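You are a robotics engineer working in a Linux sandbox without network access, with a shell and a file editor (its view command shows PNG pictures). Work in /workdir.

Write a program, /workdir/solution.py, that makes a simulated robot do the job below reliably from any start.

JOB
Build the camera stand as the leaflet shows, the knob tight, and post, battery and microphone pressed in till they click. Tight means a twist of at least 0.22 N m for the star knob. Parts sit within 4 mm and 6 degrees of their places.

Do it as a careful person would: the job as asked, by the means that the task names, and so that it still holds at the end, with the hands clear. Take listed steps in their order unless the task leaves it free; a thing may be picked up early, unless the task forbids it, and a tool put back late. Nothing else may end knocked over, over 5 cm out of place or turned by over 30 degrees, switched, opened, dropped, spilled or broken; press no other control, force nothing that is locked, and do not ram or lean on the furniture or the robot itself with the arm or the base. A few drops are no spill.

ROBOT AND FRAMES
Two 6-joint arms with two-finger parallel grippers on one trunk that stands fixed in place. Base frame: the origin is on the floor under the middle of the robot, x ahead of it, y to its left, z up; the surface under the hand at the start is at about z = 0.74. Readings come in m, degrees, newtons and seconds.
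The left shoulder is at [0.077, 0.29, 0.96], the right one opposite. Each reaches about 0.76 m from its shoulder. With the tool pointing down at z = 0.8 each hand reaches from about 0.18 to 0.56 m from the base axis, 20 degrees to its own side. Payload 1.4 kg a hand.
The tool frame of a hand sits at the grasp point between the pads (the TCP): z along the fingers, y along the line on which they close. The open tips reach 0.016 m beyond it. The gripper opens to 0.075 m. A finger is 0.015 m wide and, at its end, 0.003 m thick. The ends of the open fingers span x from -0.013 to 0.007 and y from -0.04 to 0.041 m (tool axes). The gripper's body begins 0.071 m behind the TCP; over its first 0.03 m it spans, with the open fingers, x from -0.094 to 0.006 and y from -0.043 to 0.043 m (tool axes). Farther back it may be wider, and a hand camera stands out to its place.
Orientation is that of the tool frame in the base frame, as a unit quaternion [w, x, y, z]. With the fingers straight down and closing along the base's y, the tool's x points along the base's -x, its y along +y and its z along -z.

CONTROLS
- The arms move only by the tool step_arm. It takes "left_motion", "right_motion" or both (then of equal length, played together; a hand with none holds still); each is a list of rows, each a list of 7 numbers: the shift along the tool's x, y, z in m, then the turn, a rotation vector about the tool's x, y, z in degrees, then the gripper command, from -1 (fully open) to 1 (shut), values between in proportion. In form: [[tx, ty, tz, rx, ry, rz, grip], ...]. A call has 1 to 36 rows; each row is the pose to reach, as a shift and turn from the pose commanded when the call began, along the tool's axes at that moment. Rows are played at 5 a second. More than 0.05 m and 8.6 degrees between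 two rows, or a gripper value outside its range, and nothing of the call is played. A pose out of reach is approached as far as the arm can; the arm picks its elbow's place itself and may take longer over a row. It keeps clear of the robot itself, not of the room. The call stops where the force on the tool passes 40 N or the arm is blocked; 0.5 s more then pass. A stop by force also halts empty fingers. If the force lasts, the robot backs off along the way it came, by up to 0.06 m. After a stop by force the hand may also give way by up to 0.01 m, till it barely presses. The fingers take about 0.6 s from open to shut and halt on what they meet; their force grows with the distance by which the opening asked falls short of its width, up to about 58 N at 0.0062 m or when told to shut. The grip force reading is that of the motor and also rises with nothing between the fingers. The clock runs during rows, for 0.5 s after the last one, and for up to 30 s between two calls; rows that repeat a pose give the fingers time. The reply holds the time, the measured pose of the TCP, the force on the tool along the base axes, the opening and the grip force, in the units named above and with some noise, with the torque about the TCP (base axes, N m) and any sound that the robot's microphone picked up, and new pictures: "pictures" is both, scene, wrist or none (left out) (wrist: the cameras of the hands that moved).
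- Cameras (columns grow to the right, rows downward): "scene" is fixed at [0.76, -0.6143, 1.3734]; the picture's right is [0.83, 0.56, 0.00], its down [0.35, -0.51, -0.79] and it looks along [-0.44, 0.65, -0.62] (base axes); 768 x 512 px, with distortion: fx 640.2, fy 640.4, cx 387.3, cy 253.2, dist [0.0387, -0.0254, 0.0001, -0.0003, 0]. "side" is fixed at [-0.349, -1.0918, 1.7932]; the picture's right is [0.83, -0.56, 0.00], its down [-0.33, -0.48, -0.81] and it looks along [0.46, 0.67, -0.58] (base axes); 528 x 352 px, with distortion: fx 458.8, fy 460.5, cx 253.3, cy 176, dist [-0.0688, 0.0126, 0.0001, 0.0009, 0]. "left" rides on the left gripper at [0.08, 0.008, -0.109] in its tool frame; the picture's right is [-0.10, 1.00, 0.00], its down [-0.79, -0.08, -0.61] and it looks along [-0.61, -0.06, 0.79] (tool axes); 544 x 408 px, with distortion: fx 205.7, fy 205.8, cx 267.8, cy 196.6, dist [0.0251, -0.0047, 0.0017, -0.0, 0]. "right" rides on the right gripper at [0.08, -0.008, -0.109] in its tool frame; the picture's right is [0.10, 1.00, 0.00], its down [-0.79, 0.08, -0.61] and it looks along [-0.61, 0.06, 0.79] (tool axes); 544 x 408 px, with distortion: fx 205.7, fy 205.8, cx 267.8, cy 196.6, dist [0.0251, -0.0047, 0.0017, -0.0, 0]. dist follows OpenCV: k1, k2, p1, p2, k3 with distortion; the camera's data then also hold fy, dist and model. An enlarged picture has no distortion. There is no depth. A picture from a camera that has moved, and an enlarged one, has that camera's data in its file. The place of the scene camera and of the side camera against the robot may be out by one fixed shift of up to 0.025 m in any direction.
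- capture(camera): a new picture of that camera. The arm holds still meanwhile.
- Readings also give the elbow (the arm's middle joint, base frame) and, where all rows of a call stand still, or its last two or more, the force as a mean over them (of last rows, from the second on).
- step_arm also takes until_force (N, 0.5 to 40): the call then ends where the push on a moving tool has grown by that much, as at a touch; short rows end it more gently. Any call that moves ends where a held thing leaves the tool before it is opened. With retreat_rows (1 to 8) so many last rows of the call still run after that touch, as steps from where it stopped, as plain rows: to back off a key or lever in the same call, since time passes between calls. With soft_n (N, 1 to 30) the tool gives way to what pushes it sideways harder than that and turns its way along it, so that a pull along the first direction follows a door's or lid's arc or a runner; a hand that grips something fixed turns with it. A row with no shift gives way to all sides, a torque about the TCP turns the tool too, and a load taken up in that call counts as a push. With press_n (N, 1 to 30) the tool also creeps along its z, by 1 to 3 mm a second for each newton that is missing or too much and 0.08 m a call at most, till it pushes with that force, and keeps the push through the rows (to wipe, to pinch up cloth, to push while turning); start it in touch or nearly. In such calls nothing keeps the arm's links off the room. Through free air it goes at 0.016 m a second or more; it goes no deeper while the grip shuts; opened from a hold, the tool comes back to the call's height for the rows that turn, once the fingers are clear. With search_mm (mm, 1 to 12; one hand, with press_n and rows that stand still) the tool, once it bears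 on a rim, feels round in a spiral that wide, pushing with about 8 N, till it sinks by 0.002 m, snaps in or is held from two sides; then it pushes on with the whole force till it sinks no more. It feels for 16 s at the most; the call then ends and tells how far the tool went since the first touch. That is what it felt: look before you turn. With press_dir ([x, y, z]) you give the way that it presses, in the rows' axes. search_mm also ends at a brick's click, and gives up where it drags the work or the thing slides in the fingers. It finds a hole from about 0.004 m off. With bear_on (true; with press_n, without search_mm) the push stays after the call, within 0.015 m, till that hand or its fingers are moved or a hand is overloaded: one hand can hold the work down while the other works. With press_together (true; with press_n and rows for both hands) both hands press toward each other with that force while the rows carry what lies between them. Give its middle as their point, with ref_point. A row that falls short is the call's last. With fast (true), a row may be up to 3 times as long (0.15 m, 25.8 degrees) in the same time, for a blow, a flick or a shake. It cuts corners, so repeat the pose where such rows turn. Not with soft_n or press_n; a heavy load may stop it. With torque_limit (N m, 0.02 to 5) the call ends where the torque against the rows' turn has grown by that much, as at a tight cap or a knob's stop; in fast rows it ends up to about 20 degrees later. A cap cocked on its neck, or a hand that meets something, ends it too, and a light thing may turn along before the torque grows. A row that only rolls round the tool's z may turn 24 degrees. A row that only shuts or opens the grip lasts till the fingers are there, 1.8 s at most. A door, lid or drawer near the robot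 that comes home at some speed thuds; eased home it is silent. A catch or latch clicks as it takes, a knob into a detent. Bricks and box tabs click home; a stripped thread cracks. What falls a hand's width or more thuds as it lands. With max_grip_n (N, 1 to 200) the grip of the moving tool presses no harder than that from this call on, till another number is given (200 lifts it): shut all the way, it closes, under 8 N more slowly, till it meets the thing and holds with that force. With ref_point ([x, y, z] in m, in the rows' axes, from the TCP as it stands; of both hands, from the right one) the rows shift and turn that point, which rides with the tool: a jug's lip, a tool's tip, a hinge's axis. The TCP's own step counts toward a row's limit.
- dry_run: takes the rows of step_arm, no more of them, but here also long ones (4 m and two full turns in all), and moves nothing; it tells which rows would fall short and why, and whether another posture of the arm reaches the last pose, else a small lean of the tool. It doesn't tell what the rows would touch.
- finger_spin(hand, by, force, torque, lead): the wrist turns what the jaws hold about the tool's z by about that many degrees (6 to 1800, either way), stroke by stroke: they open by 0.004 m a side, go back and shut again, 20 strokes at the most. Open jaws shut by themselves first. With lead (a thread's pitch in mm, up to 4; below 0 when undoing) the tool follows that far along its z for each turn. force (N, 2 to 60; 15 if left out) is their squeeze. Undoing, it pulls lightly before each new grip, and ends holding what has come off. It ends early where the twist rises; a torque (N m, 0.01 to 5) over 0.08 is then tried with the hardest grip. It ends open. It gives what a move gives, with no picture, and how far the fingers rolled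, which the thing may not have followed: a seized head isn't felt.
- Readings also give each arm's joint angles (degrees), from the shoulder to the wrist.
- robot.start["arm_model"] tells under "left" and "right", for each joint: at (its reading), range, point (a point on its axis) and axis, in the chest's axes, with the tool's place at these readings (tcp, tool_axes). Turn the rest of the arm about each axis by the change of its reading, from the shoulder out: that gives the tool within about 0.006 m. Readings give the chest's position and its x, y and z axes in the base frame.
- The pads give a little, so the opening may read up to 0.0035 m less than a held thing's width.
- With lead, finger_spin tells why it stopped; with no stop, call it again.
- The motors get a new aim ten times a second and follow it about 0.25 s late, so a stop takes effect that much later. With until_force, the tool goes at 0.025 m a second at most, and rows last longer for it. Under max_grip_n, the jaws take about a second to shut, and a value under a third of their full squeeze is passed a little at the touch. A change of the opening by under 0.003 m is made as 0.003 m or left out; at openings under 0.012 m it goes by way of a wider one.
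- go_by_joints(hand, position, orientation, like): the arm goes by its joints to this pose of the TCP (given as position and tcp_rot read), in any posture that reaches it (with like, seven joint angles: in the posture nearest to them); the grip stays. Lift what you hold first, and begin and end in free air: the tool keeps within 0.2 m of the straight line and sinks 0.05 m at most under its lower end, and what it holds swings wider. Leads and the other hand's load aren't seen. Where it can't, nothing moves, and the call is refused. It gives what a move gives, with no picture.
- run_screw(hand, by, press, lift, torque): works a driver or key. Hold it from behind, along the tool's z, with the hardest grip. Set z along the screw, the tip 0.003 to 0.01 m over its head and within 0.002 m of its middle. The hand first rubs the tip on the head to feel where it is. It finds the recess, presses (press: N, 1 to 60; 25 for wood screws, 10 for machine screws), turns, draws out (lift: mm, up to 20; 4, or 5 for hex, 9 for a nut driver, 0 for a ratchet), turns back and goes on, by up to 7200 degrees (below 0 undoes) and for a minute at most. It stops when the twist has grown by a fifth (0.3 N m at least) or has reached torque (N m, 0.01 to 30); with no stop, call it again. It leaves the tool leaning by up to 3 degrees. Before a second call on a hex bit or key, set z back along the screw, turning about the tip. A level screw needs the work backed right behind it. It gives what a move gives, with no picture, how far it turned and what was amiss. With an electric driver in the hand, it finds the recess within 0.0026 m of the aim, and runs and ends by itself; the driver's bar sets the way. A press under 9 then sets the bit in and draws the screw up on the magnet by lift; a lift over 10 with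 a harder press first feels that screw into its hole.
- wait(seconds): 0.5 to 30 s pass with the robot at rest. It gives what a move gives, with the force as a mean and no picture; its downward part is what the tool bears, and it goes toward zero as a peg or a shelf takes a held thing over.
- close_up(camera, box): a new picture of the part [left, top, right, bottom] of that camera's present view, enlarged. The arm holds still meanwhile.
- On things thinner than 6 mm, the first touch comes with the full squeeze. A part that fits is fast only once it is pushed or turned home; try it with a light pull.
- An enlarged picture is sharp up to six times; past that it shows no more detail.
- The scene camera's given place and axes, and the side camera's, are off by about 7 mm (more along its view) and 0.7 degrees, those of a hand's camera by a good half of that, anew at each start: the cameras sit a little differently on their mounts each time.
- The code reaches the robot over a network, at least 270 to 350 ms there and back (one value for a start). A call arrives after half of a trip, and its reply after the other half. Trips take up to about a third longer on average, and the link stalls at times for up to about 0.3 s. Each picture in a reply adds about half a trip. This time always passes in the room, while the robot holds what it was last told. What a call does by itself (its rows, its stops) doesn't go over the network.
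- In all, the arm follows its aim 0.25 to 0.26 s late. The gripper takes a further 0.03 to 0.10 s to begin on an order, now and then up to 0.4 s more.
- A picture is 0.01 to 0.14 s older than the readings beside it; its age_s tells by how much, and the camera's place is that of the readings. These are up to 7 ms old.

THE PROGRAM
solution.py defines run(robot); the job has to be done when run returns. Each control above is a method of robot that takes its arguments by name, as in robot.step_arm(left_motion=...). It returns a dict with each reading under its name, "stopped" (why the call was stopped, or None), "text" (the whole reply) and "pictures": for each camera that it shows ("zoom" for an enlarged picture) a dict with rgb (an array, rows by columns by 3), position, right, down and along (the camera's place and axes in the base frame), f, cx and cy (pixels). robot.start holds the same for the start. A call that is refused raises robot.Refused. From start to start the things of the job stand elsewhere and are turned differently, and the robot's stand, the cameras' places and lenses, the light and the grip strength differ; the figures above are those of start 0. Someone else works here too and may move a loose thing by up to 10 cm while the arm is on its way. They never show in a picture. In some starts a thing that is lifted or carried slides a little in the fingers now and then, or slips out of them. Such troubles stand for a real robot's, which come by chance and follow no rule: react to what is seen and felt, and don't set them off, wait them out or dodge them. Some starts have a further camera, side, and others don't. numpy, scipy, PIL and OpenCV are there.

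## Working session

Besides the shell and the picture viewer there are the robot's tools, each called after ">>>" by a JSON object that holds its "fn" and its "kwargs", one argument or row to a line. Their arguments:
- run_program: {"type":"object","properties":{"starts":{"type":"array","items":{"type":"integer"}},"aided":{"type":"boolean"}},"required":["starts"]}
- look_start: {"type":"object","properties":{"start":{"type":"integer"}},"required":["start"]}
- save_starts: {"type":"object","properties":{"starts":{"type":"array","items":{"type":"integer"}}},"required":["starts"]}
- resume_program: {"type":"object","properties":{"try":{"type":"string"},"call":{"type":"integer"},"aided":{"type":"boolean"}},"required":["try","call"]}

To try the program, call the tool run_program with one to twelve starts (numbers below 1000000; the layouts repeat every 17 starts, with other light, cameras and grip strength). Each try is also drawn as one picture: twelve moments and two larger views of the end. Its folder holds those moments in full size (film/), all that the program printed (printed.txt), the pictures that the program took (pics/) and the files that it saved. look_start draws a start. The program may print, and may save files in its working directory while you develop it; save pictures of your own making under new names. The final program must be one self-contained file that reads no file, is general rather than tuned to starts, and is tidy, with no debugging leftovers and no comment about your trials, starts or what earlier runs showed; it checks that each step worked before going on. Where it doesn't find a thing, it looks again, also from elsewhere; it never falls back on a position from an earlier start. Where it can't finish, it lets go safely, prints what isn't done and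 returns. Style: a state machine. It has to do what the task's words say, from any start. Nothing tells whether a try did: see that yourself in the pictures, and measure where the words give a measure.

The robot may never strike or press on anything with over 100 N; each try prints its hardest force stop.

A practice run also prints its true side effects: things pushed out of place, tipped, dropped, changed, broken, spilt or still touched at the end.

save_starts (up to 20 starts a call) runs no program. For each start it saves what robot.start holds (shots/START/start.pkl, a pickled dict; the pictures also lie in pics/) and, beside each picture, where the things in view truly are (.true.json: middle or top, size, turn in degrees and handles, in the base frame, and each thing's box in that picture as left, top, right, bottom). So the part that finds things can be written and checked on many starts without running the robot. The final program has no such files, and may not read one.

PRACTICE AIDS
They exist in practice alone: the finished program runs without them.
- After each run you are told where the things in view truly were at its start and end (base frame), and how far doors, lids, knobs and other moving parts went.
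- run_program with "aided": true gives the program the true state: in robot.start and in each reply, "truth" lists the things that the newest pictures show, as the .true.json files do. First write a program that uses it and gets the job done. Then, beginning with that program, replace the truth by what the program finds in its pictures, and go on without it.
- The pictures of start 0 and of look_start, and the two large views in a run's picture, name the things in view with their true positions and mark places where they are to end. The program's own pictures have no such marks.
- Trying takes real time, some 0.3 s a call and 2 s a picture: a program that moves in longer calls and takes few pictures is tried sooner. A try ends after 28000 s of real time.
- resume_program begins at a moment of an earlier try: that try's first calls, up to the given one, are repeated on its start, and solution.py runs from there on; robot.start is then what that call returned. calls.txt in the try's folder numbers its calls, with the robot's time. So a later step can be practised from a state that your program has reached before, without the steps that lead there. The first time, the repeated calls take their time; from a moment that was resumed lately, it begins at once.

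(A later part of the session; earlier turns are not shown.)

```bash
cd /workdir/dev; cat src/g_plan.py p1.py par.sh
```

```text
# ---------------------------------------------------------------- planning

PARKED = {side: downward((0.29, -0.25 * s, 1.03), 15 * DEG * s, 30 * DEG) for side, s in SIDE.items()}
SPARE_OPENING, BACK_OFF, LIFT, HOVER = 15 * MM, 40 * MM, 14 * MM, 9 * MM
REGRASP_COST = 3.0
GRIP_DEPTHS = ((3 * MM, 0.0), (8 * MM, 0.15), (11.5 * MM, 0.45), (14.5 * MM, 1.0))


def other(side):
    return "left" if side == "right" else "right"


def finger_points(opening):
    """Balls that fill both fingers, in the tool's frame."""
    one = FINGER_BALLS + [0, opening / 2, 0, 0]
    return np.vstack([one, one * [1, -1, 1, 1]])


def placed_balls(T, balls):
    return np.c_[apply(T, balls[:, :3]), balls[:, 3]]


def link_balls(joints):
    """Balls along the forearm and the wrist."""
    forearm = joints[2] + np.linspace(0, 1, 8)[:, None] * (joints[3] - joints[2])
    link = unit(joints[4] - joints[3])
    outward = unit(np.cross(link, np.cross(joints[2] - joints[1], joints[3] - joints[2])))
    return np.c_[np.vstack([forearm, (joints[3] + joints[4]) / 2, joints[4] + 0.05 * outward]), np.full(10, 0.036)]


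def route_length(side, a, b):
    A, B = tool_pose(side, a), tool_pose(side, b)
    return norm(A[:3, 3] - B[:3, 3]) + 0.12 * norm(b - a)


class Ground:
    """The part of the table that is known to be free of other things: where the kit lay, and what was seen bare."""

    def __init__(self):
        self.corners, self.bare = np.zeros((0, 2)), np.zeros(Overhead.GRID.shape[:2], np.uint8)
        self.note_parts([])

    def cells(self, points):
        cells = np.round((points[:, :2] - Overhead.GRID[0, 0, :2]) / Overhead.CELL).astype(np.int32)
        return np.clip(cells, 0, np.array(self.bare.shape[::-1], np.int32) - 1)

    def note_parts(self, footprints):
        for points in footprints:
            outline = cv2.convexHull(self.cells(points))
            cv2.fillConvexPoly(self.bare, outline, 1)
            cv2.polylines(self.bare, [outline], True, 1, 9)
        self.corners = np.vstack([self.corners] + [points[:, :2] for points in footprints])
        self.near_edge, far = self.corners[:, 0].min(initial=0.4), self.corners[:, 0].max(initial=0.45)
        before_robot = [(x, y) for x in (0.0, min(0.5, far - 0.14)) for y in (-0.38, 0.38)]
        self.fence = ConvexHull(np.vstack([self.corners, before_robot])).equations
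        self.left_limit = max(0.42, self.corners[:, 1].max(initial=0) + 0.08)

    def carries(self, points):
        u, v = self.cells(points).T
        return (points[:, 0].min() > self.near_edge and (points[:, :2] @ self.fence[:, :2].T + self.fence[:, 2]).max() < 0
                and self.bare[v, u].mean() > 0.95)


class Room:
    """What one arm, with whatever it holds, has to keep clear of.

    Beyond the ground that the kit was laid out on, the arm stays above a slope, for other things stand there.
    """

    def __init__(self, belief, openings, ground, side, seated=()):
        self.side, self.mounting = side, belief.mounting(side)
        self.error = belief.joint_error(side, belief.joints[side])
        self.poses = {name: belief.where(name) for name in PARTS if name in belief and belief.root(name) != side}
        for name in seated:
            self.poses[name] = self.seat(name)
        self.things = {name: (PARTS[name].shape, inv(T), apply(T, PARTS[name].shape.middle))
                       for name, T in self.poses.items()}
        mate = other(side)
        joints = apply(belief.mounting(mate), chain(mate, belief.joints[mate])[1])
        balls = np.vstack([HAND_BALLS, finger_points(openings[mate])[::9]])
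        self.mate = np.vstack([placed_balls(belief.where(mate), balls), link_balls(joints)])
        self.fence, self.wall = ground.fence, ground.left_limit

    def seat(self, name):
        return self.poses[PARTS[name].host] @ PARTS[name].seat

    def joints(self, T):
        return joints_for(self.side, inv(self.mounting) @ T) - self.error

    def tool(self, q):
        return self.mounting @ tool_pose(self.side, q + self.error)

    def strain(self, T):
        """How awkward these tool poses are; infinite out of reach."""
        q = self.joints(T)
        room, tilt = joint_room(q), np.arccos(np.clip(-T[..., 2, 2], -1, 1))
        cost = (0.35 * (tilt / (30 * DEG)) ** 2 + (np.maximum(14 * DEG - room, 0) / (12 * DEG)) ** 2
                + 0.15 * (q[..., 5] / (90 * DEG)) ** 2)
        return np.where(room > 2 * DEG, cost, np.inf)

    def gap_to_things(self, balls, skip=()):
        gap = 0.05
        for name, (shape, back, middle) in self.things.items():
            near = np.linalg.norm(balls[:, :3] - middle, axis=1) - balls[:, 3] < shape.radius + gap
            if name not in skip and near.any():
                gap = min(gap, (shape.distance(apply(back, balls[near, :3])) - balls[near, 3]).min())
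        return gap

    def gaps(self, q, opening, load=None, skip=()):
        """The free space round the arm and its load (points in the tool's frame): to things, and to the table."""
        T, joints, _ = chain(self.side, q + self.error)
        T, joints = self.mounting @ T, apply(self.mounting, joints)
        hand = np.vstack([finger_points(opening), HAND_BALLS + [0, 0, 0, 3 * MM]]
                         + ([] if load is None else [np.c_[load, np.zeros(len(load))]]))
        hand = placed_balls(T, hand)
        balls = np.vstack([hand, link_balls(joints)])
        x, y, z, radius = balls.T
        beyond = (balls[:, :2] @ self.fence[:, :2].T + self.fence[:, 2]).max(1)
        slope = (0.04 + 0.45 * (z - TABLE) - radius - beyond).min()
        trunk = np.minimum(np.maximum(hand[:, 0] - 0.16, hand[:, 2] - 0.92),
                           np.hypot(hand[:, 0] - 0.05, hand[:, 1]) - 0.06) - hand[:, 3]
        coarse = np.vstack([balls[radius > 8 * MM], balls[::7]])
        mate = (np.linalg.norm(coarse[:, None, :3] - self.mate[:, :3], axis=2) - coarse[:, 3:] - self.mate[:, 3]).min()
        self.why = dict(slope=slope - .02, wall=self.wall - (y + radius).max(), trunk=trunk.min(), mate=mate - .015, table=(z - radius).min() - TABLE, **{n: self.gap_to_things(balls, [m for m in self.things if m != n]) for n in self.things if n not in skip}) if TRACE.get('why') else None  #dev
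        bounds = min(slope - 0.02, self.wall - (y + radius).max(), trunk.min(), mate - 0.015)
        return min(self.gap_to_things(balls, skip), bounds + 0.03 if bounds > 0 else bounds), (z - radius).min() - TABLE

    def close_quarters(self, name, tool, opening, rise):
        """The drawback of taking or leaving a part with this tool pose; infinite if something is in the way."""
        worst = 0.0
        for T in (tool, shift(z=rise) @ tool, tool @ shift(z=-BACK_OFF / 2), tool @ shift(z=-BACK_OFF),
                  shift(z=rise / 2) @ tool)[:4 + (rise > 2 * LIFT)]:
            q = self.joints(T)
            self.why = dict(reach=-1)  #dev
            if joint_room(q) < 1.5 * DEG:
                return np.inf
            things, table = self.gaps(q, opening, None, [name])
            if things < 1.0 * MM or table < 0.0:
                return np.inf
            worst = max(worst, 0.8 * (1 - things / (7 * MM)), 0.3 * (1 - table / (3 * MM)))
        return worst

    def way_out(self, T, opening):
        """The tool pose backed off along the fingers till the hand is in the clear, as far as it reaches."""
        best = T
        for back in np.arange(0.02, 0.141, 0.01):
            q = self.joints(T @ shift(z=-back))
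            things, table = self.gaps(q, opening) if joint_room(q) > 1.5 * DEG else (0, 0)
            if things < MM:
                break
            best = T @ shift(z=-back)
            if back > BACK_OFF and things > 0.025 and table > 0.045:
                break
        return best

    def route(self, start, goal, opening, load=None):
        """Postures that lead from one to another with room to spare, or None."""
        side = self.side
        ends = [(self.tool(q), *self.gaps(q, opening, load)) for q in (start, goal)]

        def roomy(q):
            T, (things, table) = self.tool(q), self.gaps(q, opening, load)
            away = [norm(T[:3, 3] - E[:3, 3]) + 0.03 * angle_of(inv(E) @ T) for E, _, _ in ends]
            return (things >= min([0.025] + [end[1] - 1.5 * MM + 0.15 * max(d - 0.03, 0) for end, d in zip(ends, away)])
                    and table >= min([0.09] + [end[2] - 1.5 * MM + 0.35 * d for end, d in zip(ends, away)]))

        def passable(a, b):
            count = int(route_length(side, a, b) / 0.016) + 2
            return all(roomy(a + (b - a) * share) for share in sorted(np.linspace(0, 1, count), key=lambda s: abs(s - 0.5)))

        nodes = [start, goal, self.joints(PARKED[side])]
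        for T in (ends[0][0], ends[1][0], self.tool((start + goal) / 2)):
            inward = unit((shoulder(side) - T[:3, 3]) * [1, 1, 0])
            moved = [shift(*(up * Z + back * inward)) @ T for up, back in (
                (0.04, 0), (0.09, 0), (0.06, 0.05), (0.13, 0.05), (0.13, 0.12), (0.21, 0.08), (0.21, 0.17), (0.3, 0.2))]
            moved += [T @ shift(z=-back) for back in (0.04, 0.09, 0.15)]
            nodes += [q for q in self.joints(np.array(moved)) if joint_room(q) > 2 * DEG]
        nodes = np.array(nodes[:2] + [q for q in nodes[2:] if roomy(q)])
        places = np.array([self.tool(q)[:3, 3] for q in nodes])
        lengths = (np.linalg.norm(places[:, None] - places, axis=2)
                   + 0.12 * np.linalg.norm(nodes[:, None] - nodes, axis=2) + 0.03)
        checked = set()
        self.last_route = ends, len(nodes)  #dev
        for _ in range(150):
            total, before = dijkstra(lengths, indices=0, return_predecessors=True)
            if not np.isfinite(total[1]):
                break
            path = [1]
            while path[0] != 0:
                path.insert(0, before[path[0]])
            for a, b in zip(path, path[1:]):
                if (a, b) not in checked and not passable(nodes[a], nodes[b]):
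                    lengths[a, b] = lengths[b, a] = np.inf
                    break
                checked.add((a, b))
            else:
                return list(nodes[path[1:]])
        return None

    def viewpoints(self, target, opening, turned=0.0):
        """Postures from which the hand's camera sees a point well, the best first."""
        heading = np.arctan2(*(target - shoulder(self.side))[1::-1])
        sight, poses, costs = np.array([-0.3, 0, 0.954]), [], []
        for turn, tilt, distance in product(np.radians([-70, -35, 0, 35, 70]), np.radians([-12, 3, 18, 33, 48]),
                                            (0.24, 0.31, 0.39, 0.47)):
            T = downward(target, heading + turn, tilt)
            poses.append(T @ shift(*-(SIDE_MOUNTS[self.side][:3, 3] + distance * sight)))
            costs.append(7 * distance + 0.8 * tilt + 1.2 * abs(turn - turned))
        poses = np.array(poses)
        costs = np.array(costs) + self.strain(poses)
        for k in np.argsort(costs)[:np.isfinite(costs).sum()]:
            q = self.joints(poses[k])
            things, table = self.gaps(q, opening)
            if things > 0.03 and table > 0.1:
                yield q


class Grasps:
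    """All the ways to hold a part: tool poses in its frame, with the width between the pads and a drawback."""

    def __init__(self, part):
        found = []
        for (place, line, width, cost), sign, (depth, drawback) in product(
                part.grips, (-1, 1), GRIP_DEPTHS):
            y = sign * line
            balls = np.vstack([finger_points(width + 2 * MM), HAND_BALLS + [0, 0, 0, 2 * MM]])
            for pitch in np.arange(48) * 7.5 * DEG:
                z = rot(y * pitch) @ -Z
                x = np.cross(y, z)
                G = pose(np.array([x, y, z]).T, place - depth * z + (12 * MM - depth) / 3 * x)
                if (any((rest @ S @ G)[2, 2] < -0.2 for rest in part.rests for S in part.likenesses[:8])
                        and (part.shape.distance(apply(G, balls[:, :3])) > balls[:, 3] - MM).all()):
                    found += [np.r_[(S @ G).ravel(), width, cost + drawback] for S in part.likenesses]
        found = np.array(found)
        found = found[np.unique(np.round(found[:, :16], 4) + 0.0, axis=0, return_index=True)[1]]
        self.poses, self.widths, self.costs = found[:, :16].reshape(-1, 4, 4), found[:, 16], found[:, 17]
        self.steepest = 0.6 if len(part.turns) > 12 else 0.2

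    def suit(self, T):
        """Which of them come from above and keep the fingers off the table, for the part at this pose."""
        tools = T @ self.poses
        tips = np.array([(7, 0, 15, 1), (-5, 0, 15, 1), (-17, 0, 0, 1)]) * [MM, MM, MM, 1]
        slope = np.abs(tools[:, 2, 1])
        lowest = (tools[:, 2] @ tips.T).min(1) - slope * (self.widths / 2 + 5 * MM)
        return (tools[:, 2, 2] < -0.2) & (slope < self.steepest) & (lowest > TABLE + 0.8 * MM)


class Plan:
    """One carry of a part: by which hand, how held, and where to (a likeness of its seat, or a spot on the table).

    A small part may be taken askew by a turn about the upright; it comes round as the fingers close.
    """

    def __init__(self, side, grasp, width, skew=0.0, likeness=None, spot=None):
        self.side, self.grasp, self.width, self.skew = side, grasp, width, skew
        self.likeness, self.spot = likeness, spot

    def pick(self, here):
        return askew(here @ self.grasp, self.skew)

    def opening(self, here):
        return opening_for(self.width, here @ self.grasp, self.skew)


def askew(tools, skew):
    turned = tools.copy()
    turned[..., :3, :3] = rz(skew) @ tools[..., :3, :3]
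    return turned


def opening_for(width, tool, skew=0.0):
    """How wide to come at a part; less so where one finger is nearer to the table than the other."""
    spare = SPARE_OPENING if abs(tool[2, 1]) < 0.2 else SPARE_OPENING / 2
    return min(width / np.cos(skew) + spare + 0.02 * abs(np.tan(skew)), FULL_OPENING)


class Planner:
    """Chooses hands and grasps, with stops on the table where one grasp cannot serve from pick to seat."""

    def __init__(self, belief, openings):
        self.belief, self.openings = belief, openings
        self.ground, self.grasps, self.banned = Ground(), {}, []

    def room(self, side, seated=()):
        return Room(self.belief, self.openings, self.ground, side, seated)

    def lift_for(self, name):
        """How far a part has to rise to come free of what it stands in."""
        parent = self.belief.parent[name]
        return LIFT + (0 if parent is None or parent in SIDE else 26 * MM if parent == "block" else PARTS[name].clear)

    def spots(self, name, rest, rooms):
        """Poses on free, known table for a part in this resting pose, each with a drawback for close neighbours."""
        part = PARTS[name]
        skin = apply(rest, part.skin[::len(part.skin) // 40 + 1])
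        period = 2 * np.pi / (len(part.turns) if abs(rest[2, 2]) > 0.9 else 1)
        places = [np.array([x, y, TABLE]) for x in np.arange(0.25, 0.6, 0.03) for y in np.arange(-0.33, 0.34, 0.035)]
        places = [p for p in places if self.ground.carries(p + 0.025 * np.array([X, -X, Y, -Y]))]
        tries = [pose(rz(yaw), place) for place in places for yaw in np.arange(0, period - 0.01, 15 * DEG)]
        found = []
        for k in np.random.default_rng(0).permutation(len(tries)):
            points = apply(tries[k], skin)
            if self.ground.carries(points):
                gap = min(room.gap_to_things(np.c_[points, np.zeros(len(points))], [name]) for room in rooms)
                if gap > 0.012:
                    found.append((tries[k] @ rest, max(0.0, 1 - gap / 0.04)))
            if len(found) == 260:
                break
        return found

    def plan(self, name, width=None, seated=(), early=False):
        """The next carry of a part that lies somewhere or is held (by this width); None if there is no way.

        With `seated`, it plans as if those parts were mounted. With `early` as well, the part is first
        taken to a spot now, from where it can be mounted then.
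        """
        if name not in self.grasps:
            self.grasps[name] = Grasps(PARTS[name])
        search = Search(self, name, width, seated, early)
        best = search.best()
        if best is None or best[0] > REGRASP_COST + 2.5:
            for rest in PARTS[name].rests:
                search.add_spots(rest)
                best = search.best()
                if best is not None:
                    break
        trace("plan", name, len(seated), early, best and (best[1].side, round(float(best[0]), 2), best[1].width, (best[1].grasp[:3, 3] * 1e3).round().tolist(), "skew", round(best[1].skew / DEG), "tilt", round(np.degrees(np.arccos(-(search.here @ best[1].grasp)[2, 2]))), None if best[1].spot is None else best[1].spot[:2, 3].round(2).tolist()))  #dev


class Search:
    """The cheapest chain of carries. Costs start from reach alone; close quarters are checked on the best chain only."""

    def __init__(self, planner, name, width, seated, early):
        belief, part, grasps = planner.belief, PARTS[name], planner.grasps[name]
        self.planner, self.name, self.early, self.here = planner, name, early, belief.where(name)
        self.later = {side: planner.room(side, seated) for side in SIDE}
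        self.now = {side: planner.room(side) for side in SIDE} if early else self.later
        self.holder = belief.parent[name] if belief.parent[name] in SIDE else None
        pickable = grasps.suit(self.here) & (self.holder is None)
        useful = np.flatnonzero(np.any([pickable] + [grasps.suit(shift(z=TABLE) @ rest) for rest in part.rests], 0))
        self.sides, self.useful = np.repeat(list(SIDE), len(useful)), np.tile(useful, 2)
        self.poses, self.widths, self.costs = (a[self.useful] for a in (grasps.poses, grasps.widths, grasps.costs))
        pickable = pickable[self.useful]
        if self.holder:
            self.poses = np.concatenate([self.poses, [belief.between(name, self.holder)[0]]])
            self.sides, self.widths, self.costs, pickable = map(
                np.append, (self.sides, self.widths, self.costs, pickable), (self.holder, width, 0, False))
        small = part.shape.radius < 0.06 and belief.parent[name] is None
        self.skews = np.radians([0, -20, 20, -35, 35][:5 if small and len(part.turns) > 12 else 3 if small else 1])
        self.goals = self.later["left"].seat(name) @ np.array(part.goals)
        self.picking = np.full((len(self.poses), len(self.skews)), np.inf)
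        self.seating = np.full((len(self.poses), len(self.goals)), np.inf)
        for side, room in self.later.items():
            mine = (self.sides == side) & pickable
            tools = self.here @ self.poses[mine]
            costs = self.costs[mine] + 4 * np.maximum(np.abs(tools[:, 2, 1]) - 0.1, 0)
            for tool in (T for banned, hand, T in planner.banned if (banned, hand) == (name, side)):
                costs = costs + 2.5 * (np.abs(tools - tool).max((1, 2)) < 0.2)
            for j, skew in enumerate(self.skews):
                self.picking[mine, j] = 0.6 * room.strain(askew(tools, skew)) + costs + 4 * abs(skew)
            mine = (self.sides == side) & (self.costs < 3)
            tools = self.goals @ self.poses[mine, None]
            self.seating[mine] = 0.8 * (room.strain(tools) + room.strain(shift(z=part.clear + HOVER) @ tools))
        self.spots, self.resting, self.checked = [], np.zeros((len(self.poses), 0), np.float32), set()
        if self.holder:
            self.picking[-1, 0] = 0.0
            self.checked.add(("pick", len(self.poses) - 1, 0))

    def add_spots(self, rest):
        spots = self.planner.spots(self.name, rest, {self.now["left"], self.later["left"]})
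        suits = self.planner.grasps[self.name].suit(shift(z=TABLE) @ rest)[self.useful]
        suits &= np.abs((rest @ self.poses)[:len(suits), 2, 1]) < 0.55
        if self.holder:
            suits = np.append(suits, (rest @ self.poses[-1])[2, 2] < -0.2)
        resting = np.full((len(self.poses), len(spots)), np.inf, np.float32)
        for side, room in self.later.items():
            mine = (self.sides == side) & suits
            sloping = 4 * np.maximum(np.abs((rest @ self.poses[mine])[:, 2, 1]) - 0.1, 0)
            for j, (T, drawback) in enumerate(spots):
                resting[mine, j] = 0.6 * room.strain(T @ self.poses[mine]) + drawback / 2 + sloping
        self.spots += [T for T, _ in spots]
        self.resting = np.hstack([self.resting, resting])

    def check(self, table, key, rooms, tool, rise, skew=0.0):
        """Adds the cost of close quarters to an entry, once; True if that changed little."""
        if key in self.checked:
            return True
        self.checked.add(key)
        side, width = self.sides[key[1]], self.widths[key[1]]
        opening, tool = opening_for(width, tool, skew), askew(tool, skew)
        added = max(room[side].close_quarters(self.name, tool, opening, rise) for room in rooms)
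        table[key[1:]] += added
        return added < 0.05

    def best(self):
        """The cost of the cheapest chain and its first carry."""
        part, lift = PARTS[self.name], self.planner.lift_for(self.name)
        live = np.flatnonzero(np.isfinite(self.resting).any(1))
        for _ in range(1500):
            picking, direct = self.picking.min(1), self.seating.min(1)
            onward, stopping, from_spot = direct, [np.full(len(direct), np.inf)], []
            while len(live) and len(from_spot) < 3 and not (from_spot and np.isfinite(picking + onward).any()):
                totals = self.resting[live] + (self.costs + onward)[live, None].astype(np.float32)
                from_spot.append((totals.min(0), live[totals.argmin(0)]))
                stopping.append(stopping[0].copy())
                stopping[-1][live] = (self.resting[live] + from_spot[-1][0]).min(1) + REGRASP_COST
                onward = np.minimum(direct, stopping[-1])
            costs = picking + (stopping[-1] if self.early else onward)
            k = first = int(np.argmin(costs))
            if not np.isfinite(costs[k]):
                return None
            s = int(np.argmin(self.picking[k]))
            sound = self.check(self.picking, ("pick", k, s), [self.now], self.here @ self.poses[k], lift, self.skews[s])
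            stops, level = [], len(from_spot)
            while stopping[level][k] < direct[k] or (self.early and not stops):
                level -= 1
                j = int(np.argmin(self.resting[k] + from_spot[level][0]))
                stops.append(self.spots[j])
                for k in (k, from_spot[level][1][j]):
                    sound &= self.check(self.resting, ("rest", k, j), [self.now, self.later][:1 + self.early],
                                        self.spots[j] @ self.poses[k], LIFT)
            g = int(np.argmin(self.seating[k]))
            sound &= self.check(self.seating, ("seat", k, g), [self.later], self.goals[g] @ self.poses[k], part.clear + HOVER)
            if sound:
                return costs[first], Plan(str(self.sides[first]), self.poses[first], self.widths[first], self.skews[s],
                                          *((None, stops[0]) if stops else (part.goals[g], None)))
        return None
from base import *
def world(s):
    st,tr=shot(s);b=Belief()
    for h in SIDE: b.add_arm(h,joints_for(h,PARKED[h]))
    for s2 in range(s%17,51,17):
      tr=shot(s2)[1]
      for n in PARTS:
        W=true_pose(tr,n)
        if W is None or n in b: continue
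        if n=='microphone':
            t=[t for t in tr if t['name']=='microphone'][0];R=PARTS[n].rests[0];ax=R[:3,2]
            W=pose(rz(MICS[s%17]*DEG-np.arctan2(ax[1],ax[0])),(0,0,TABLE))@R;W[:2,3]+=(np.array(t['centre'])-apply(W,(0,0,0.049)))[:2]
        b.put(n,None,W,spread(1,1,1,1,1,1))
    P=Planner(b,{h:.075 for h in SIDE});P.ground.note_parts([apply(b.where(n),PARTS[n].shape.corners) for n in PARTS]);P.ground.bare[:]=1;b.attach('post','block');return b,P
MICS=dict(zip([0,1,2,3,9,10,11,12,13,14,15,16],[-132,-163,-69,-89,-157,5,10,-53,-19,16,-100,-23]))
for l in open('/workdir/dev/mics.txt'):
    import re;MICS[int(l.split()[0])]=int(re.search(r', (-?\d+)\)',l).group(1)) if ')' in l else 0
def dbg(rm,tag,op,load=None):
    TRACE['why']=1;o=[]
    for T,a,t in rm.last_route[0]:
        rm.gaps(rm.joints(T),op,load);k=sorted(rm.why,key=rm.why.get)[:2];o.append(f'{(T[:3,3]*1e3).round()} '+' '.join(f'{x} {rm.why[x]*1e3:.0f}' for x in k))
    print('   ',tag,rm.side,rm.last_route[1],*o);TRACE['why']=0
def carry(b,P,n,p):
    tl=lambda T:round(np.degrees(np.arccos(-T[2,2])))
    rm=P.room(p.side);A=p.pick(b.where(n));op=p.opening(b.where(n));W=p.spot if p.spot is not None else rm.seat(n)@p.likeness;B=W@p.grasp
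    line=f' {p.side[0].upper()}{tl(A)}>{tl(B)}'+('s' if p.spot is not None else '')+('k' if p.skew else '')
    r1=rm.route(b.joints[p.side],rm.joints(rm.way_out(A,op)),op)
    if not r1: dbg(rm,'r1',op)
    up=P.lift_for(n);rm.things.pop(n);load=apply(inv(p.grasp),PARTS[n].skin)
    r2=rm.route(rm.joints(shift(z=up)@A),rm.joints(shift(z=LIFT if p.spot is not None else PARTS[n].clear+HOVER)@B),p.width,load)
    if not r2: dbg(rm,'r2',p.width,load)
    b.put(n,None,W,spread(1,1,1,1,1,1));rm=P.room(p.side);op=opening_for(p.width,B);r3=rm.route(rm.joints(rm.way_out(B,op)),b.joints[p.side],op)
    if not r3: dbg(rm,'r3',op)
    return line+('' if r1 and r2 and r3 else '('+''.join('X' if r is None else str(len(r)) for r in (r1,r2,r3))+')')
if __name__=='__main__':
  G={}
  for s in map(int,sys.argv[1].split(',')):
    b,P=world(s);P.grasps=G;line=f'{s}';t=time.time()
    if len(sys.argv)>2: TRACE['file']=sys.stdout
    for i,n in enumerate(STEPS):
        if i and P.plan(n,seated=STEPS[:i]) is None:
            p=P.plan(n,seated=STEPS[:i],early=True);line+=f' early {n[:4]}'+(carry(b,P,n,p) if p else ' NONE')
    line+=' %.0fs'%(time.time()-t);t=time.time()
    for n in STEPS:
        line+=f' |{n[:2]}'
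        for _ in range(4):
            p=P.plan(n)
            if p is None: line+=' NONE';break
            line+=carry(b,P,n,p)
            if p.spot is None: break
        b.put(n,None,P.room('left').seat(n),spread(1,1,1,1,1,1))
    print(line,'%.0fs'%(time.time()-t),flush=True)
#!/bin/bash
# par.sh script listA listB [args]
export OMP_NUM_THREADS=1 OPENBLAS_NUM_THREADS=1
timeout 560 python3 $1 $2 $4 > o1.txt 2>&1 &
timeout 560 python3 $1 $3 $4 > o2.txt 2>&1
wait; cat o1.txt o2.txt
```

View /workdir/start0/pics/000_scene.png

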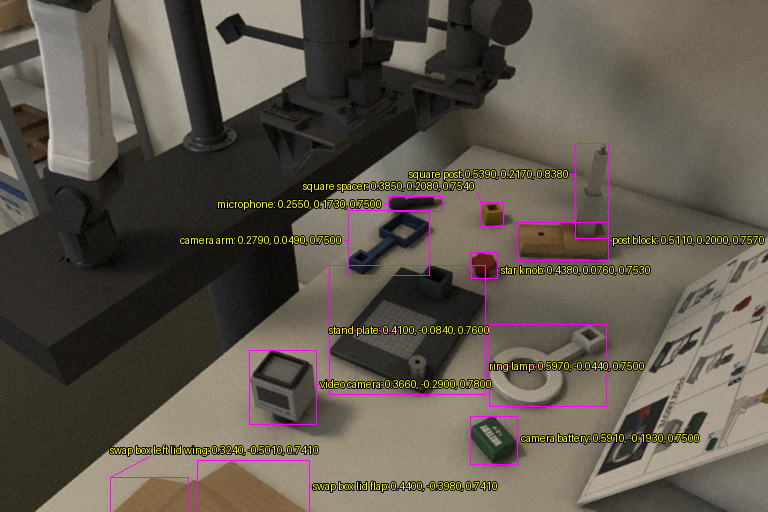

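```bash
cd /workdir/dev; cat o1.txt o2.txt; cat f4.py; cat ../solution.py | head -50; ls ../runs; cat ../runs/007*/calls.txt | head -20
```

```text
    r2 right 15 [256. 174. 773.] trunk 13 table 14 [ 469. -165.  829.] plate 9 lamp 10
0 3s |po L15>15 |la L38>38 |sp L15>15 |ar R23>23 |kn L15>15 |ca R15>15 |ba R22>22 |mi R41>45k(2X2) 4s
    r1 right 18 [ 290. -250. 1030.] plate 50 block 50 [331. 292. 789.] mate 7 microphone 25
    r2 right 11 [351. 315. 777.] mate 11 table 14 [493. -18. 869.] lamp 7 plate 9
1 2s |po L22>22 |la L23>23s L8>8 |sp L8>8 |ar L8>8 |kn L8>8 |ca R30>30 |ba L22>22 |mi R50>38k(XX1) 5s
    r1 right 19 [ 290. -250. 1030.] plate 50 block 50 [360. 159. 811.] lamp 5 camera 19
2 2s |po L45>45 |la R30>30 |sp R15>15 |ar R8>8 |kn L45>45 |ca R30>30 |ba R30>30 |mi L42>42sk R48>38(X42) 4s
    r1 left 21 [ 290.  250. 1030.] plate 50 block 50 [555.  27. 822.] arm 2 spacer 3
3 2s |po L30>30 |la R38>38 |sp L23>23 |ar L30>30 |kn L22>22 |ca R15>15 |ba L38>38sk(X21) R15>15 |mi R41>45 5s
    r2 right 6 [ 561. -212.  817.] table 14 slope 36 [ 409. -136.  990.] arm 9 plate 50
    r1 right 15 [ 290. -250. 1030.] plate 50 block 50 [394.  48. 818.] lamp 3 camera 24
    r2 right 15 [361. 106. 772.] table 14 plate 23 [366. -76. 830.] lamp 8 camera 8
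4 3s |po L53>53 |la L30>30s R0>0 |sp R30>30 |ar L0>0s R0>0 |kn R45>45 |ca R8>8(1X1) |ba R15>15 |mi L4>4s R48>38(XX2) 6s
5 3s |po L22>22 |la R38>38s L22>22 |sp L38>38 |ar L8>8 |kn L22>22 |ca R38>38 |ba R38>38 |mi L15>15s R41>45 6s
    r1 right 19 [ 290. -250. 1030.] plate 50 block 50 [440. 159. 801.] lamp 1 spacer 3
    r2 right 7 [469. 165. 774.] arm 3 lamp 4 [445. -68. 862.] lamp 7 plate 9
6 1s |po L8>8 |la L15>15 |sp L8>8 |ar L8>8 |kn L15>15 |ca R15>15 |ba R15>15 |mi R36>53(XX1) 3s
    r2 right 18 [ 532. -100.  773.] lamp 9 table 14 [ 520. -175.  773.] table 14 plate 34
    r3 right 17 [332.  50. 819.] trunk 3 microphone 8 [ 290. -250. 1030.] plate 50 block 50
7 4s |po L30>30 |la R30>30 |sp L30>30 |ar L30>30 |kn R30>30 |ca R15>15k |ba R22>22 |mi R3>3sk(1X2) R48>38(14X) 7s
8 5s |po L30>30 |la R30>30s L23>23 |sp L38>38k |ar R38>38 |kn L30>30 |ca R15>15 |ba R22>22 |mi R43>45 4s
9 3s |po L30>30 |la L30>30 |sp L15>15 |ar L15>15s L15>15 |kn L15>15 |ca R38>38 |ba R30>30 |mi L36>36s R41>45 7s
    r1 right 11 [ 290. -250. 1030.] plate 50 block 50 [268.  59. 803.] knob 17 microphone 26
    r2 right 11 [246.  57. 772.] table 14 knob 19 [ 441. -187.  823.] lamp 9 plate 9
10 0s |po L8>8 |la R22>22 |sp L15>15 |ar R8>8 |kn L15>15 |ca R8>8 |ba R8>8 |mi R26>60(XX2) 3s
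    r1 right 13 [ 290. -250. 1030.] plate 50 block 50 [ 551. -318.  867.] arm 29 camera 30
    r2 right 17 [ 558. -311.  812.] table 14 plate 30 [342.  53. 812.] table 14 lamp 30
11 3s |po R38>38 |la R38>38s R8>8 |sp R53>53 |ar R0>0 |kn L0>0s R8>8 |ca R8>8s(XX2) R15>15 |ba R15>15 |mi L19>19s R41>45 7s
12 2s |po L30>30 |la R30>30s R22>22 |sp L38>38 |ar R30>30 |kn R22>22 |ca R15>15 |ba R15>15 |mi L12>12s R41>45 5s
13 5s |po L30>30 |la R30>30s R30>30 |sp L15>15 |ar L15>15 |kn L15>15 |ca R15>15 |ba R22>22 |mi L32>32s R41>45 8s
    r2 right 9 [ 420. -229.  816.] arm 2 spacer 3 [370. -32. 989.] arm 9 plate 50
    r1 right 17 [ 290. -250. 1030.] plate 50 block 50 [353. 178. 812.] lamp 4 battery 22
    r2 right 13 [339. 235. 773.] table 14 camera 19 [313.  17. 843.] camera 8 lamp 9
    r3 right 13 [287.  42. 863.] trunk 1 microphone 23 [ 290. -250. 1030.] plate 50 block 50
14 2s |po L30>30 |la R0>0 |sp L30>30 |ar R8>8 |kn R0>0 |ca R15>15k(1X1) |ba R15>15 |mi L3>3s R48>38(XXX) 5s
15 2s |po L30>30 |la R45>45 |sp L22>22 |ar L22>22 |kn L22>22 |ca R8>8s R22>22 |ba R22>22 |mi L30>30s R41>45 5s
    r1 left 11 [ 290.  250. 1030.] plate 50 block 50 [482. 179. 916.] post 7 plate 50
16 3s |po L0>0(X21) |la L22>22 |sp L22>22 |ar L8>8 |kn L8>8 |ca R15>15k |ba R15>15 |mi L3>3s R41>45 5s
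from base import *
class R: pass
out={}
for L in map(int,sys.argv[1].split(',')):
  best=None
  for s in range(L,51,17):
    st,tr=shot(s);rb=R();rb.start=st;b=Belief()
    for h in SIDE: b.add_arm(h,np.radians(np.delete(st[h+'_joint angles'],2)))
    S=Sight(rb,b,{h:.075 for h in SIDE});V={c:S.develop(c,p,True) for c,p in st['pictures'].items()}
    for h in SIDE: S.calibrate(V[h])
    W=true_pose(tr,'microphone')
    if W is None: continue
    t=[t for t in tr if t['name']=='microphone'][0];c0=np.array(t['centre'])
    for m in ('plate','block','microphone'):
        for c in V:
            if m in b: S.follow(V[c],m);continue
            g=S.guesses(V[c],m,PARTS[m].rests[:1],*((c0,0.035) if m=='microphone' else ()));F=[(S.judge(V[c],m,T),T) for T in g];F=[f for f in F if f[0]]
            if F:
                f,T=max(F,key=lambda a:a[0].score)
                if m!='microphone': S.adopt(V[c],m,T,f)
                elif best is None or f.score>best[0]: A=b.where(V[c].frame)@f.pose;best=(f.score,np.degrees(np.arctan2(A[1,2],A[0,2])))
    if best and best[0]>.6: break
  d=[c0-shoulder(h) for h in SIDE];d=min(d,key=norm);print(L,c0,t['yaw'],t['tilt'],best and (round(best[0],2),round(best[1])),'dist %.3f'%norm(d[:2]),best and 'plug off radial %.0f'%np.degrees(wrap(best[1]*DEG+np.pi-np.arctan2(d[1],d[0]))),flush=True)
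import sys
sys.path.insert(0,'/workdir/dev')
from harness import *
import base as B
def run(robot):
    d=Dev(robot);tr={t['name']:t for t in robot.start['truth']};c=np.array(tr['stand plate']['centre'])
    h='right';d.go('left',down([0.25,0.27,1.0],0,0.1))
    def qs(tag):
        q=np.delete(d.r[h+'_joint angles'],2);qc=np.degrees(B.joints_for(h,d.C[h]));J=B.jacobian(h,np.radians(q))
        d.p('   dq',q-qc,'tau',J.T@np.r_[d.r[h+'_ft_force'],d.r[h+'_ft_torque']])
    for tilt in (0,0.6):
        at=lambda z:down([c[0]-0.02,c[1]-0.02,z],0.55,tilt)
        d.go(h,at(0.85),g=1);d.go(h,at(0.775),hold=2);qs('')
        for z in (0.76,0.75,0.735,0.72):
            d.go(h,at(z),f'push {tilt} {z}',hold=4,n=4);qs('')
            if d.r['stopped']: break
        d.go(h,at(0.80));d.go(h,at(0.772),hold=2)
        for f in (8,25):
            T=d.C[h].copy()
            d.go(h,T,f'press {tilt} {f}',hold=19,press_n=f,press_dir=[float(x) for x in T[:3,:3].T@[0,0,-1]]);qs('')
            r=d.r=robot.wait(seconds=0.5);d.show(h,'after');d.C[h]=read_pose(r,h)
            d.go(h,at(0.80),'up');d.go(h,at(0.772),hold=2)
        d.go(h,at(0.85))
    at=lambda x,z:down([x,c[1]-0.02,z],0.0,0.1)
    d.go(h,at(c[0]-0.095,0.85));d.go(h,at(c[0]-0.095,0.761))
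    for x in (-0.08,-0.07,-0.06,-0.05,-0.04):
        r=d.go(h,at(c[0]+x,0.761),'shove',n=5,hold=3,pictures='scene');d.p([t for t in r['truth'] if t['name']=='stand plate'])
    d.go(h,at(c[0]-0.09,0.761));d.go(h,at(c[0]-0.09,0.9))
    d.save()
002_start8
003_start8
004_start1
004_start10
004_start5
004_start8
005_start0
005_start16
005_start6
006_start0
006_start8
007_start0
1 1.5 s step_arm
2 3.3 s step_arm
3 4.9 s step_arm
4 7.3 s step_arm
5 9.7 s step_arm
6 12.1 s step_arm
7 14.5 s step_arm
8 15.7 s step_arm
9 17.1 s step_arm
10 21.9 s step_arm
11 23.2 s wait
12 24.2 s step_arm
13 25.6 s step_arm
14 30.5 s step_arm
15 31.8 s wait
16 32.8 s step_arm
17 34.1 s step_arm
18 35.4 s step_arm
19 37.2 s step_arm
20 38.5 s step_arm
```

```bash
cd /workdir; python3 - <<'E'
import pickle,glob,re,collections,sys
sys.path.insert(0,'dev')
c=collections.Counter();ex={}
for f in glob.glob('runs/00[4-7]*/log.pkl'):
    for tag,C,r in pickle.load(open(f,'rb')):
        for l in r.get('text','').split('\n'):
            if not l.startswith(('left_','right_','chest','time_s')):
                k=re.sub(r'[-\d.]+','#',l)[:90];c[k]+=1;ex[k]=(l[:420],r.get('stopped'))
for k,n in c.most_common(22): print(n,ex[k])
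print(list(r.keys()))
print(r['text'][:1500])
E
cat runs/007*/log.txt | cut -c1-220 | head -40
```

```text
454 ('3.50 times; it has an f, cx and cy of its own', None)
303 ("left joints allow a turn about the tool's z of: [90.0, -90.0]", None)
287 ("right joints allow a turn about the tool's z of: [160.0, -90.0]", None)
77 ('stops so far: 1', None)
41 ('hardest press of base, trunk or arm so far: 32 N', None)
28 ('the left forearm leant on something, up to 19 N', 'stopped in row 9 (left hand): the force on the tool passed its limit at 40 N (the readings are from after the stop); the commanded pose is now the measured one')
27 ('stops so far: 2, the hardest at 40 N', None)
20 ('right hand out of reach, approached as far as the arm can: row 1 (row 1: the arm would meet the other arm; short by 0.017 m and 8.0 degrees)', None)
16 ('right hand out of reach, approached as far as the arm can: row 2 (row 2: joint 6 at its end (1 is at the shoulder); short by 0.012 m and 0.0 degrees)', None)
15 ("left hand out of reach, approached as far as the arm can: row 4 (row 4: the arm would meet the robot's body; short by 0.018 m and 0.0 degrees)", None)
12 ('left hand out of reach, approached as far as the arm can: row 9 (row 9: joint 4 at its end (1 is at the shoulder); short by 0.037 m and 4.0 degrees)', None)
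4 ('taken', None)
3 ("left hand out of reach, approached as far as the arm can: row 9 (row 9: the arm can't take that pose from this posture; short by 0.032 m and 3.0 degrees)", None)
3 ('stopped in row 7 (left hand): the arm was blocked (forearm on something outside); the commanded pose is now the measured one', 'stopped in row 7 (left hand): the arm was blocked (forearm on something outside); the commanded pose is now the measured one')
3 ('stopped in row 11 (right hand): the force on the tool passed its limit at 40 N (the readings are from after the stop); the commanded pose is now the measured one', 'stopped in row 11 (right hand): the force on the tool passed its limit at 40 N (the readings are from after the stop); the commanded pose is now the measured one')
1 ('stopped in row 9 (left hand): the force on the tool passed its limit at 40 N (the readings are from after the stop); the commanded pose is now the measured one', 'stopped in row 9 (left hand): the force on the tool passed its limit at 40 N (the readings are from after the stop); the commanded pose is now the measured one')
['stopped', 'text', 'time_s', 'left_position', 'left_tcp_rot', 'left_ft_force', 'left_mean force', 'left_ft_torque', 'left_grip_width', 'left_grasp_force', 'left_joint angles', 'left_elbow', 'right_position', 'right_tcp_rot', 'right_ft_force', 'right_mean force', 'right_ft_torque', 'right_grip_width', 'right_grasp_force', 'right_joint angles', 'right_elbow', "left joints allow a turn about the tool's z of", 'chest position', 'chest axes', 'truth', 'pictures']
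time_s: 192.4
left_position: [0.2344, 0.2983, 1.0304]
left_tcp_rot: [0.036, 0.011, 0.999, -0.003]
left_ft_force: [0.5, 0.1, 0.0]
left_mean force: [0.83, 0.06, 0.81]
left_ft_torque: [0.0, 0.0, 0.01]
left_grip_width: 0.075
left_grasp_force: 0.1
left_joint angles: [0.4, -14.2, 0.0, 104.8, 85.3, 89.6, -0.8]
left_elbow: [0.0151, 0.2999, 1.2158]
right_position: [0.2478, -0.3978, 0.9868]
right_tcp_rot: [0.014, -0.069, 0.997, 0.025]
right_ft_force: [-0.9, 1.2, -0.9]
right_mean force: [-0.83, 0.79, -0.62]
right_ft_torque: [-0.01, -0.02, 0.0]
right_grip_width: 0.075
right_grasp_force: 0.1
right_joint angles: [-23.8, -5.3, 0.0, 107.8, 77.3, 86.8, -31.8]
right_elbow: [0.0562, -0.2981, 1.223]
left joints allow a turn about the tool's z of: [90.0, -90.0]
chest position: [0.0, 0.0001, 0.9601]
chest axes: [[1.0, 0.0, 0.0], [0.0, 1.0, 0.0], [0.0, 0.0, 1.0]]
 left 1.5 p [251.8 269.  999.7] err [ 1.8 -1.  -0.3] [ 0.1  -0.23  0.23] F [1.5, -0.8, 1.2] [0.06, -0.01, 0.01] w 0.075 0.0 None []
 right 3.3 p [ 389.5 -106.2  851.7] err [-0.5 -2.2  1.7] [-0.06  0.22 -0.55] F [-4.5, -3.0, -1.2] [-0.05, -0.04, -0.01] w 0.0 42.4 None []
 right 4.9 p [ 391.3 -104.4  778.4] err [ 1.3 -0.4  3.4] [ 0.28 -0.16 -0.3 ] F [-0.5, -0.1, 0.4] [0.06, 0.04, -0.01] w 0.0 42.6 None []
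   dq [-0.19 -0.52 -0.06  0.18 -0.1   0.12] tau [ 0.05 -0.05  0.11  0.14 -0.1   0.02]
push 0 0.76 right 7.3 p [ 391.8 -103.7  768.1] err [1.8 0.3 8.1] [ 0.31 -0.27 -0.3 ] F [-0.7, 0.1, 3.8] [0.04, -0.07, -0.01] w 0.0 42.4 None []
   dq [-0.19 -0.99 -0.3   0.99 -0.1   0.12] tau [ 0.16 -1.36 -0.53  0.21 -0.07  0.03]
push 0 0.75 right 9.7 p [ 391.9 -103.7  767.3] err [ 1.9  0.3 17.3] [ 0.31 -0.27 -0.3 ] F [-0.2, -0.7, 6.7] [0.05, -0.07, 0.0] w 0.0 42.7 None []
   dq [-0.19 -2.13 -0.61  2.44 -0.1   0.12] tau [-0.19 -2.43 -1.04  0.33  0.08 -0.02]
push 0 0.735 right 12.1 p [ 391.6 -103.6  766.6] err [ 1.6  0.4 31.6] [ 0.31 -0.27 -0.19] F [-3.4, -1.6, 12.6] [0.06, -0.08, 0.0] w 0.0 41.9 None []
   dq [-0.09 -3.99 -0.91  4.6  -0.1   0.12] tau [ 0.14 -3.98 -0.87  1.34 -0.07  0.02]
push 0 0.72 right 14.5 p [ 391.7 -103.8  765.6] err [ 1.7  0.2 45.6] [ 0.   0.  -0.3] F [-3.2, -2.6, 20.6] [0.07, -0.12, 0.01] w 0.0 42.8 None []
   dq [-0.19 -5.64 -1.52  7.16  0.    0.12] tau [-0.23 -6.87 -2.14  1.75  0.11 -0.03]
 right 15.7 p [ 384.5 -107.8  793.5] err [-5.5 -3.8 -6.5] [-0.74  1.34 -0.19] F [-0.7, 0.5, -0.2] [0.06, -0.03, 0.0] w 0.0 42.7 None []
 right 17.1 p [ 392.5 -103.1  774.3] err [2.5 0.9 2.3] [ 0.34 -0.38 -0.19] F [1.3, 1.5, 0.2] [-0.04, 0.03, 0.01] w 0.0 42.3 None []
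press 0 8 right 21.9 p [ 392.  -103.3  767.1] err [ 2.   0.7 -4.9] [ 0.2  -0.3  -0.19] F [-1.5, -1.8, 9.9] [0.0, -0.08, -0.06] w 0.0 42.6 None []
   dq [-0.09  0.64  0.1  -1.04  0.    0.12] tau [-0.36 -3.26 -0.95  0.89  0.18  0.03]
after right 23.2 p [ 392.  -103.3  767.1] err [ 2.   0.7 -4.9] [ 0.2  -0.3  -0.19] F [-1.5, -0.8, 9.0] [0.04, -0.04, -0.01] w 0.0 42.1 None []
up right 24.2 p [ 386.4 -106.4  774.2] err [ -3.6  -2.4 -25.8] [-0.47  0.82 -0.05] F [1.4, 0.6, -1.3] [0.0, 0.0, -0.04] w 0.0 42.6 None []
 right 25.6 p [ 389.6 -103.9  767.7] err [-0.4  0.1 -4.3] [ 0.03 -0.11 -0.08] F [0.3, -0.5, 7.2] [0.06, -0.06, -0.01] w 0.0 42.6 None []
press 0 25 right 30.5 p [ 389.7 -104.1  765.1] err [-0.3 -0.1 -6.9] [-0.2   0.3  -0.05] F [-3.5, -1.6, 24.6] [0.09, -0.12, -0.01] w 0.0 42.6 None []
   dq [ 0.01  1.14 -0.3  -0.44  0.    0.02] tau [ 0.15 -8.35 -2.88  1.89 -0.07  0.03]
after right 31.8 p [ 389.7 -104.1  765.1] err [-0.3 -0.1 -6.9] [-0.2   0.3  -0.05] F [-3.2, -2.6, 24.0] [0.08, -0.13, 0.04] w 0.0 43.0 None []
up right 32.8 p [ 389.8 -104.2  767.3] err [ -0.2  -0.2 -32.7] [-0.2   0.3  -0.05] F [1.6, 0.9, 10.1] [0.0, -0.01, -0.04] w 0.0 42.8 None []
 right 34.1 p [ 389.5 -104.   765.3] err [-0.5  0.  -6.7] [-0.2   0.3  -0.05] F [-3.4, -3.2, 22.2] [0.08, -0.11, -0.01] w 0.0 41.7 None []
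 right 35.4 p [ 383.8 -107.9  789.3] err [ -6.2  -3.9 -60.7] [-0.81  1.2  -0.05] F [-0.5, -0.4, -1.9] [-0.02, -0.06, -0.03] w 0.0 42.1 None []
 right 37.2 p [ 388.3 -104.3  792.9] err [ -1.7  -0.3 -57.1] [-0.32  0.43  0.15] F [2.2, 2.1, 0.4] [0.0, 0.04, 0.01] w 0.0 42.6 None []
 right 38.5 p [ 395.  -101.4  772.6] err [0. 0. 0.] [0. 0. 0.] F [-0.2, 1.5, 0.2] [-0.05, 0.04, 0.03] w 0.0 0.5 stopped in row 3 (right hand): the force on the tool passed its limit at 40 N (the readings are from after t
   dq [ 0.05  0.    0.13 -0.19 -0.01 -0.04] tau [ 0.57 -0.13 -0.24 -0.09 -0.23  0.02]
push 0.6 0.76 right 40.9 p [ 394.7 -101.4  771.7] err [ 4.7  2.6 11.7] [ 1.02 -1.53  0.  ] F [-4.4, -1.9, 8.8] [-0.02, 0.01, -0.01] w 0.0 0.2 None ['stops so far: 1, the hardest at 40 N']
   dq [-0.17 -1.89  0.18 -0.12 -0.27 -0.12] tau [ 0.23 -2.33 -0.18  0.13 -0.1   0.03]
push 0.6 0.75 right 43.3 p [ 397.1 -100.   770.8] err [ 7.1  4.  20.8] [ 1.37 -1.95  0.09] F [-6.2, -4.7, 16.2] [-0.08, 0.12, -0.03] w 0.0 0.0 None ['stops so far: 1, the hardest at 40 N']
   dq [-0.17 -3.57  0.01  1.13 -0.37 -0.12] tau [-0.37 -4.42 -0.68  0.07  0.14 -0.01]
push 0.6 0.735 right 44.7 p [400.3 -98.2 772.6] err [0. 0. 0.] [0. 0. 0.] F [0.7, 0.7, 1.1] [-0.07, 0.03, -0.02] w 0.0 0.1 stopped in row 3 (right hand): the force on the tool passed its limit at 40 N (the readings are f
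   dq [-0.08  0.05  0.    0.05 -0.14 -0.1 ] tau [ 0.08 -0.53 -0.63 -0.27  0.01 -0.  ]
 right 45.7 p [ 387.4 -105.   794.9] err [-2.6 -1.  -5.1] [-0.18  0.36  0.17] F [0.6, 1.0, -0.1] [0.02, -0.06, 0.01] w 0.0 0.1 None ['stops so far: 2, the hardest at 40 N']
 right 47.1 p [ 390.3 -103.3  773.8] err [0.3 0.7 1.8] [ 0.26 -0.27  0.14] F [0.4, -0.3, 0.5] [-0.02, 0.02, 0.01] w 0.0 0.0 None ['stops so far: 2, the hardest at 40 N']
press 0.6 8 right 51.9 p [ 394.7 -100.9  771.6] err [ 4.7  3.1 -0.4] [ 0.93 -1.33  0.13] F [-4.8, -2.7, 9.4] [-0.06, 0.12, -0.01] w 0.0 0.0 None ['stops so far: 2, the hardest at 40 N']
   dq [ 0.03  0.52  0.32 -2.47 -0.17 -0.02] tau [ 0.04 -2.3   0.1   0.35 -0.04  0.03]
after right 53.2 p [ 394.7 -100.8  771.6] err [ 4.7  3.2 -0.4] [ 0.93 -1.33  0.13] F [-4.1, -3.3, 10.4] [-0.04, 0.11, 0.01] w 0.0 0.0 None ['stops so far: 2, the hardest at 40 N']
up right 54.3 p [ 381.9 -109.8  780.2] err [ -8.1  -5.8 -19.8] [-1.44  2.38 -0.03] F [-1.6, -0.7, -1.2] [0.02, -0.04, -0.04] w 0.0 0.0 None ['stops so far: 2, the hardest at 40 N']
```

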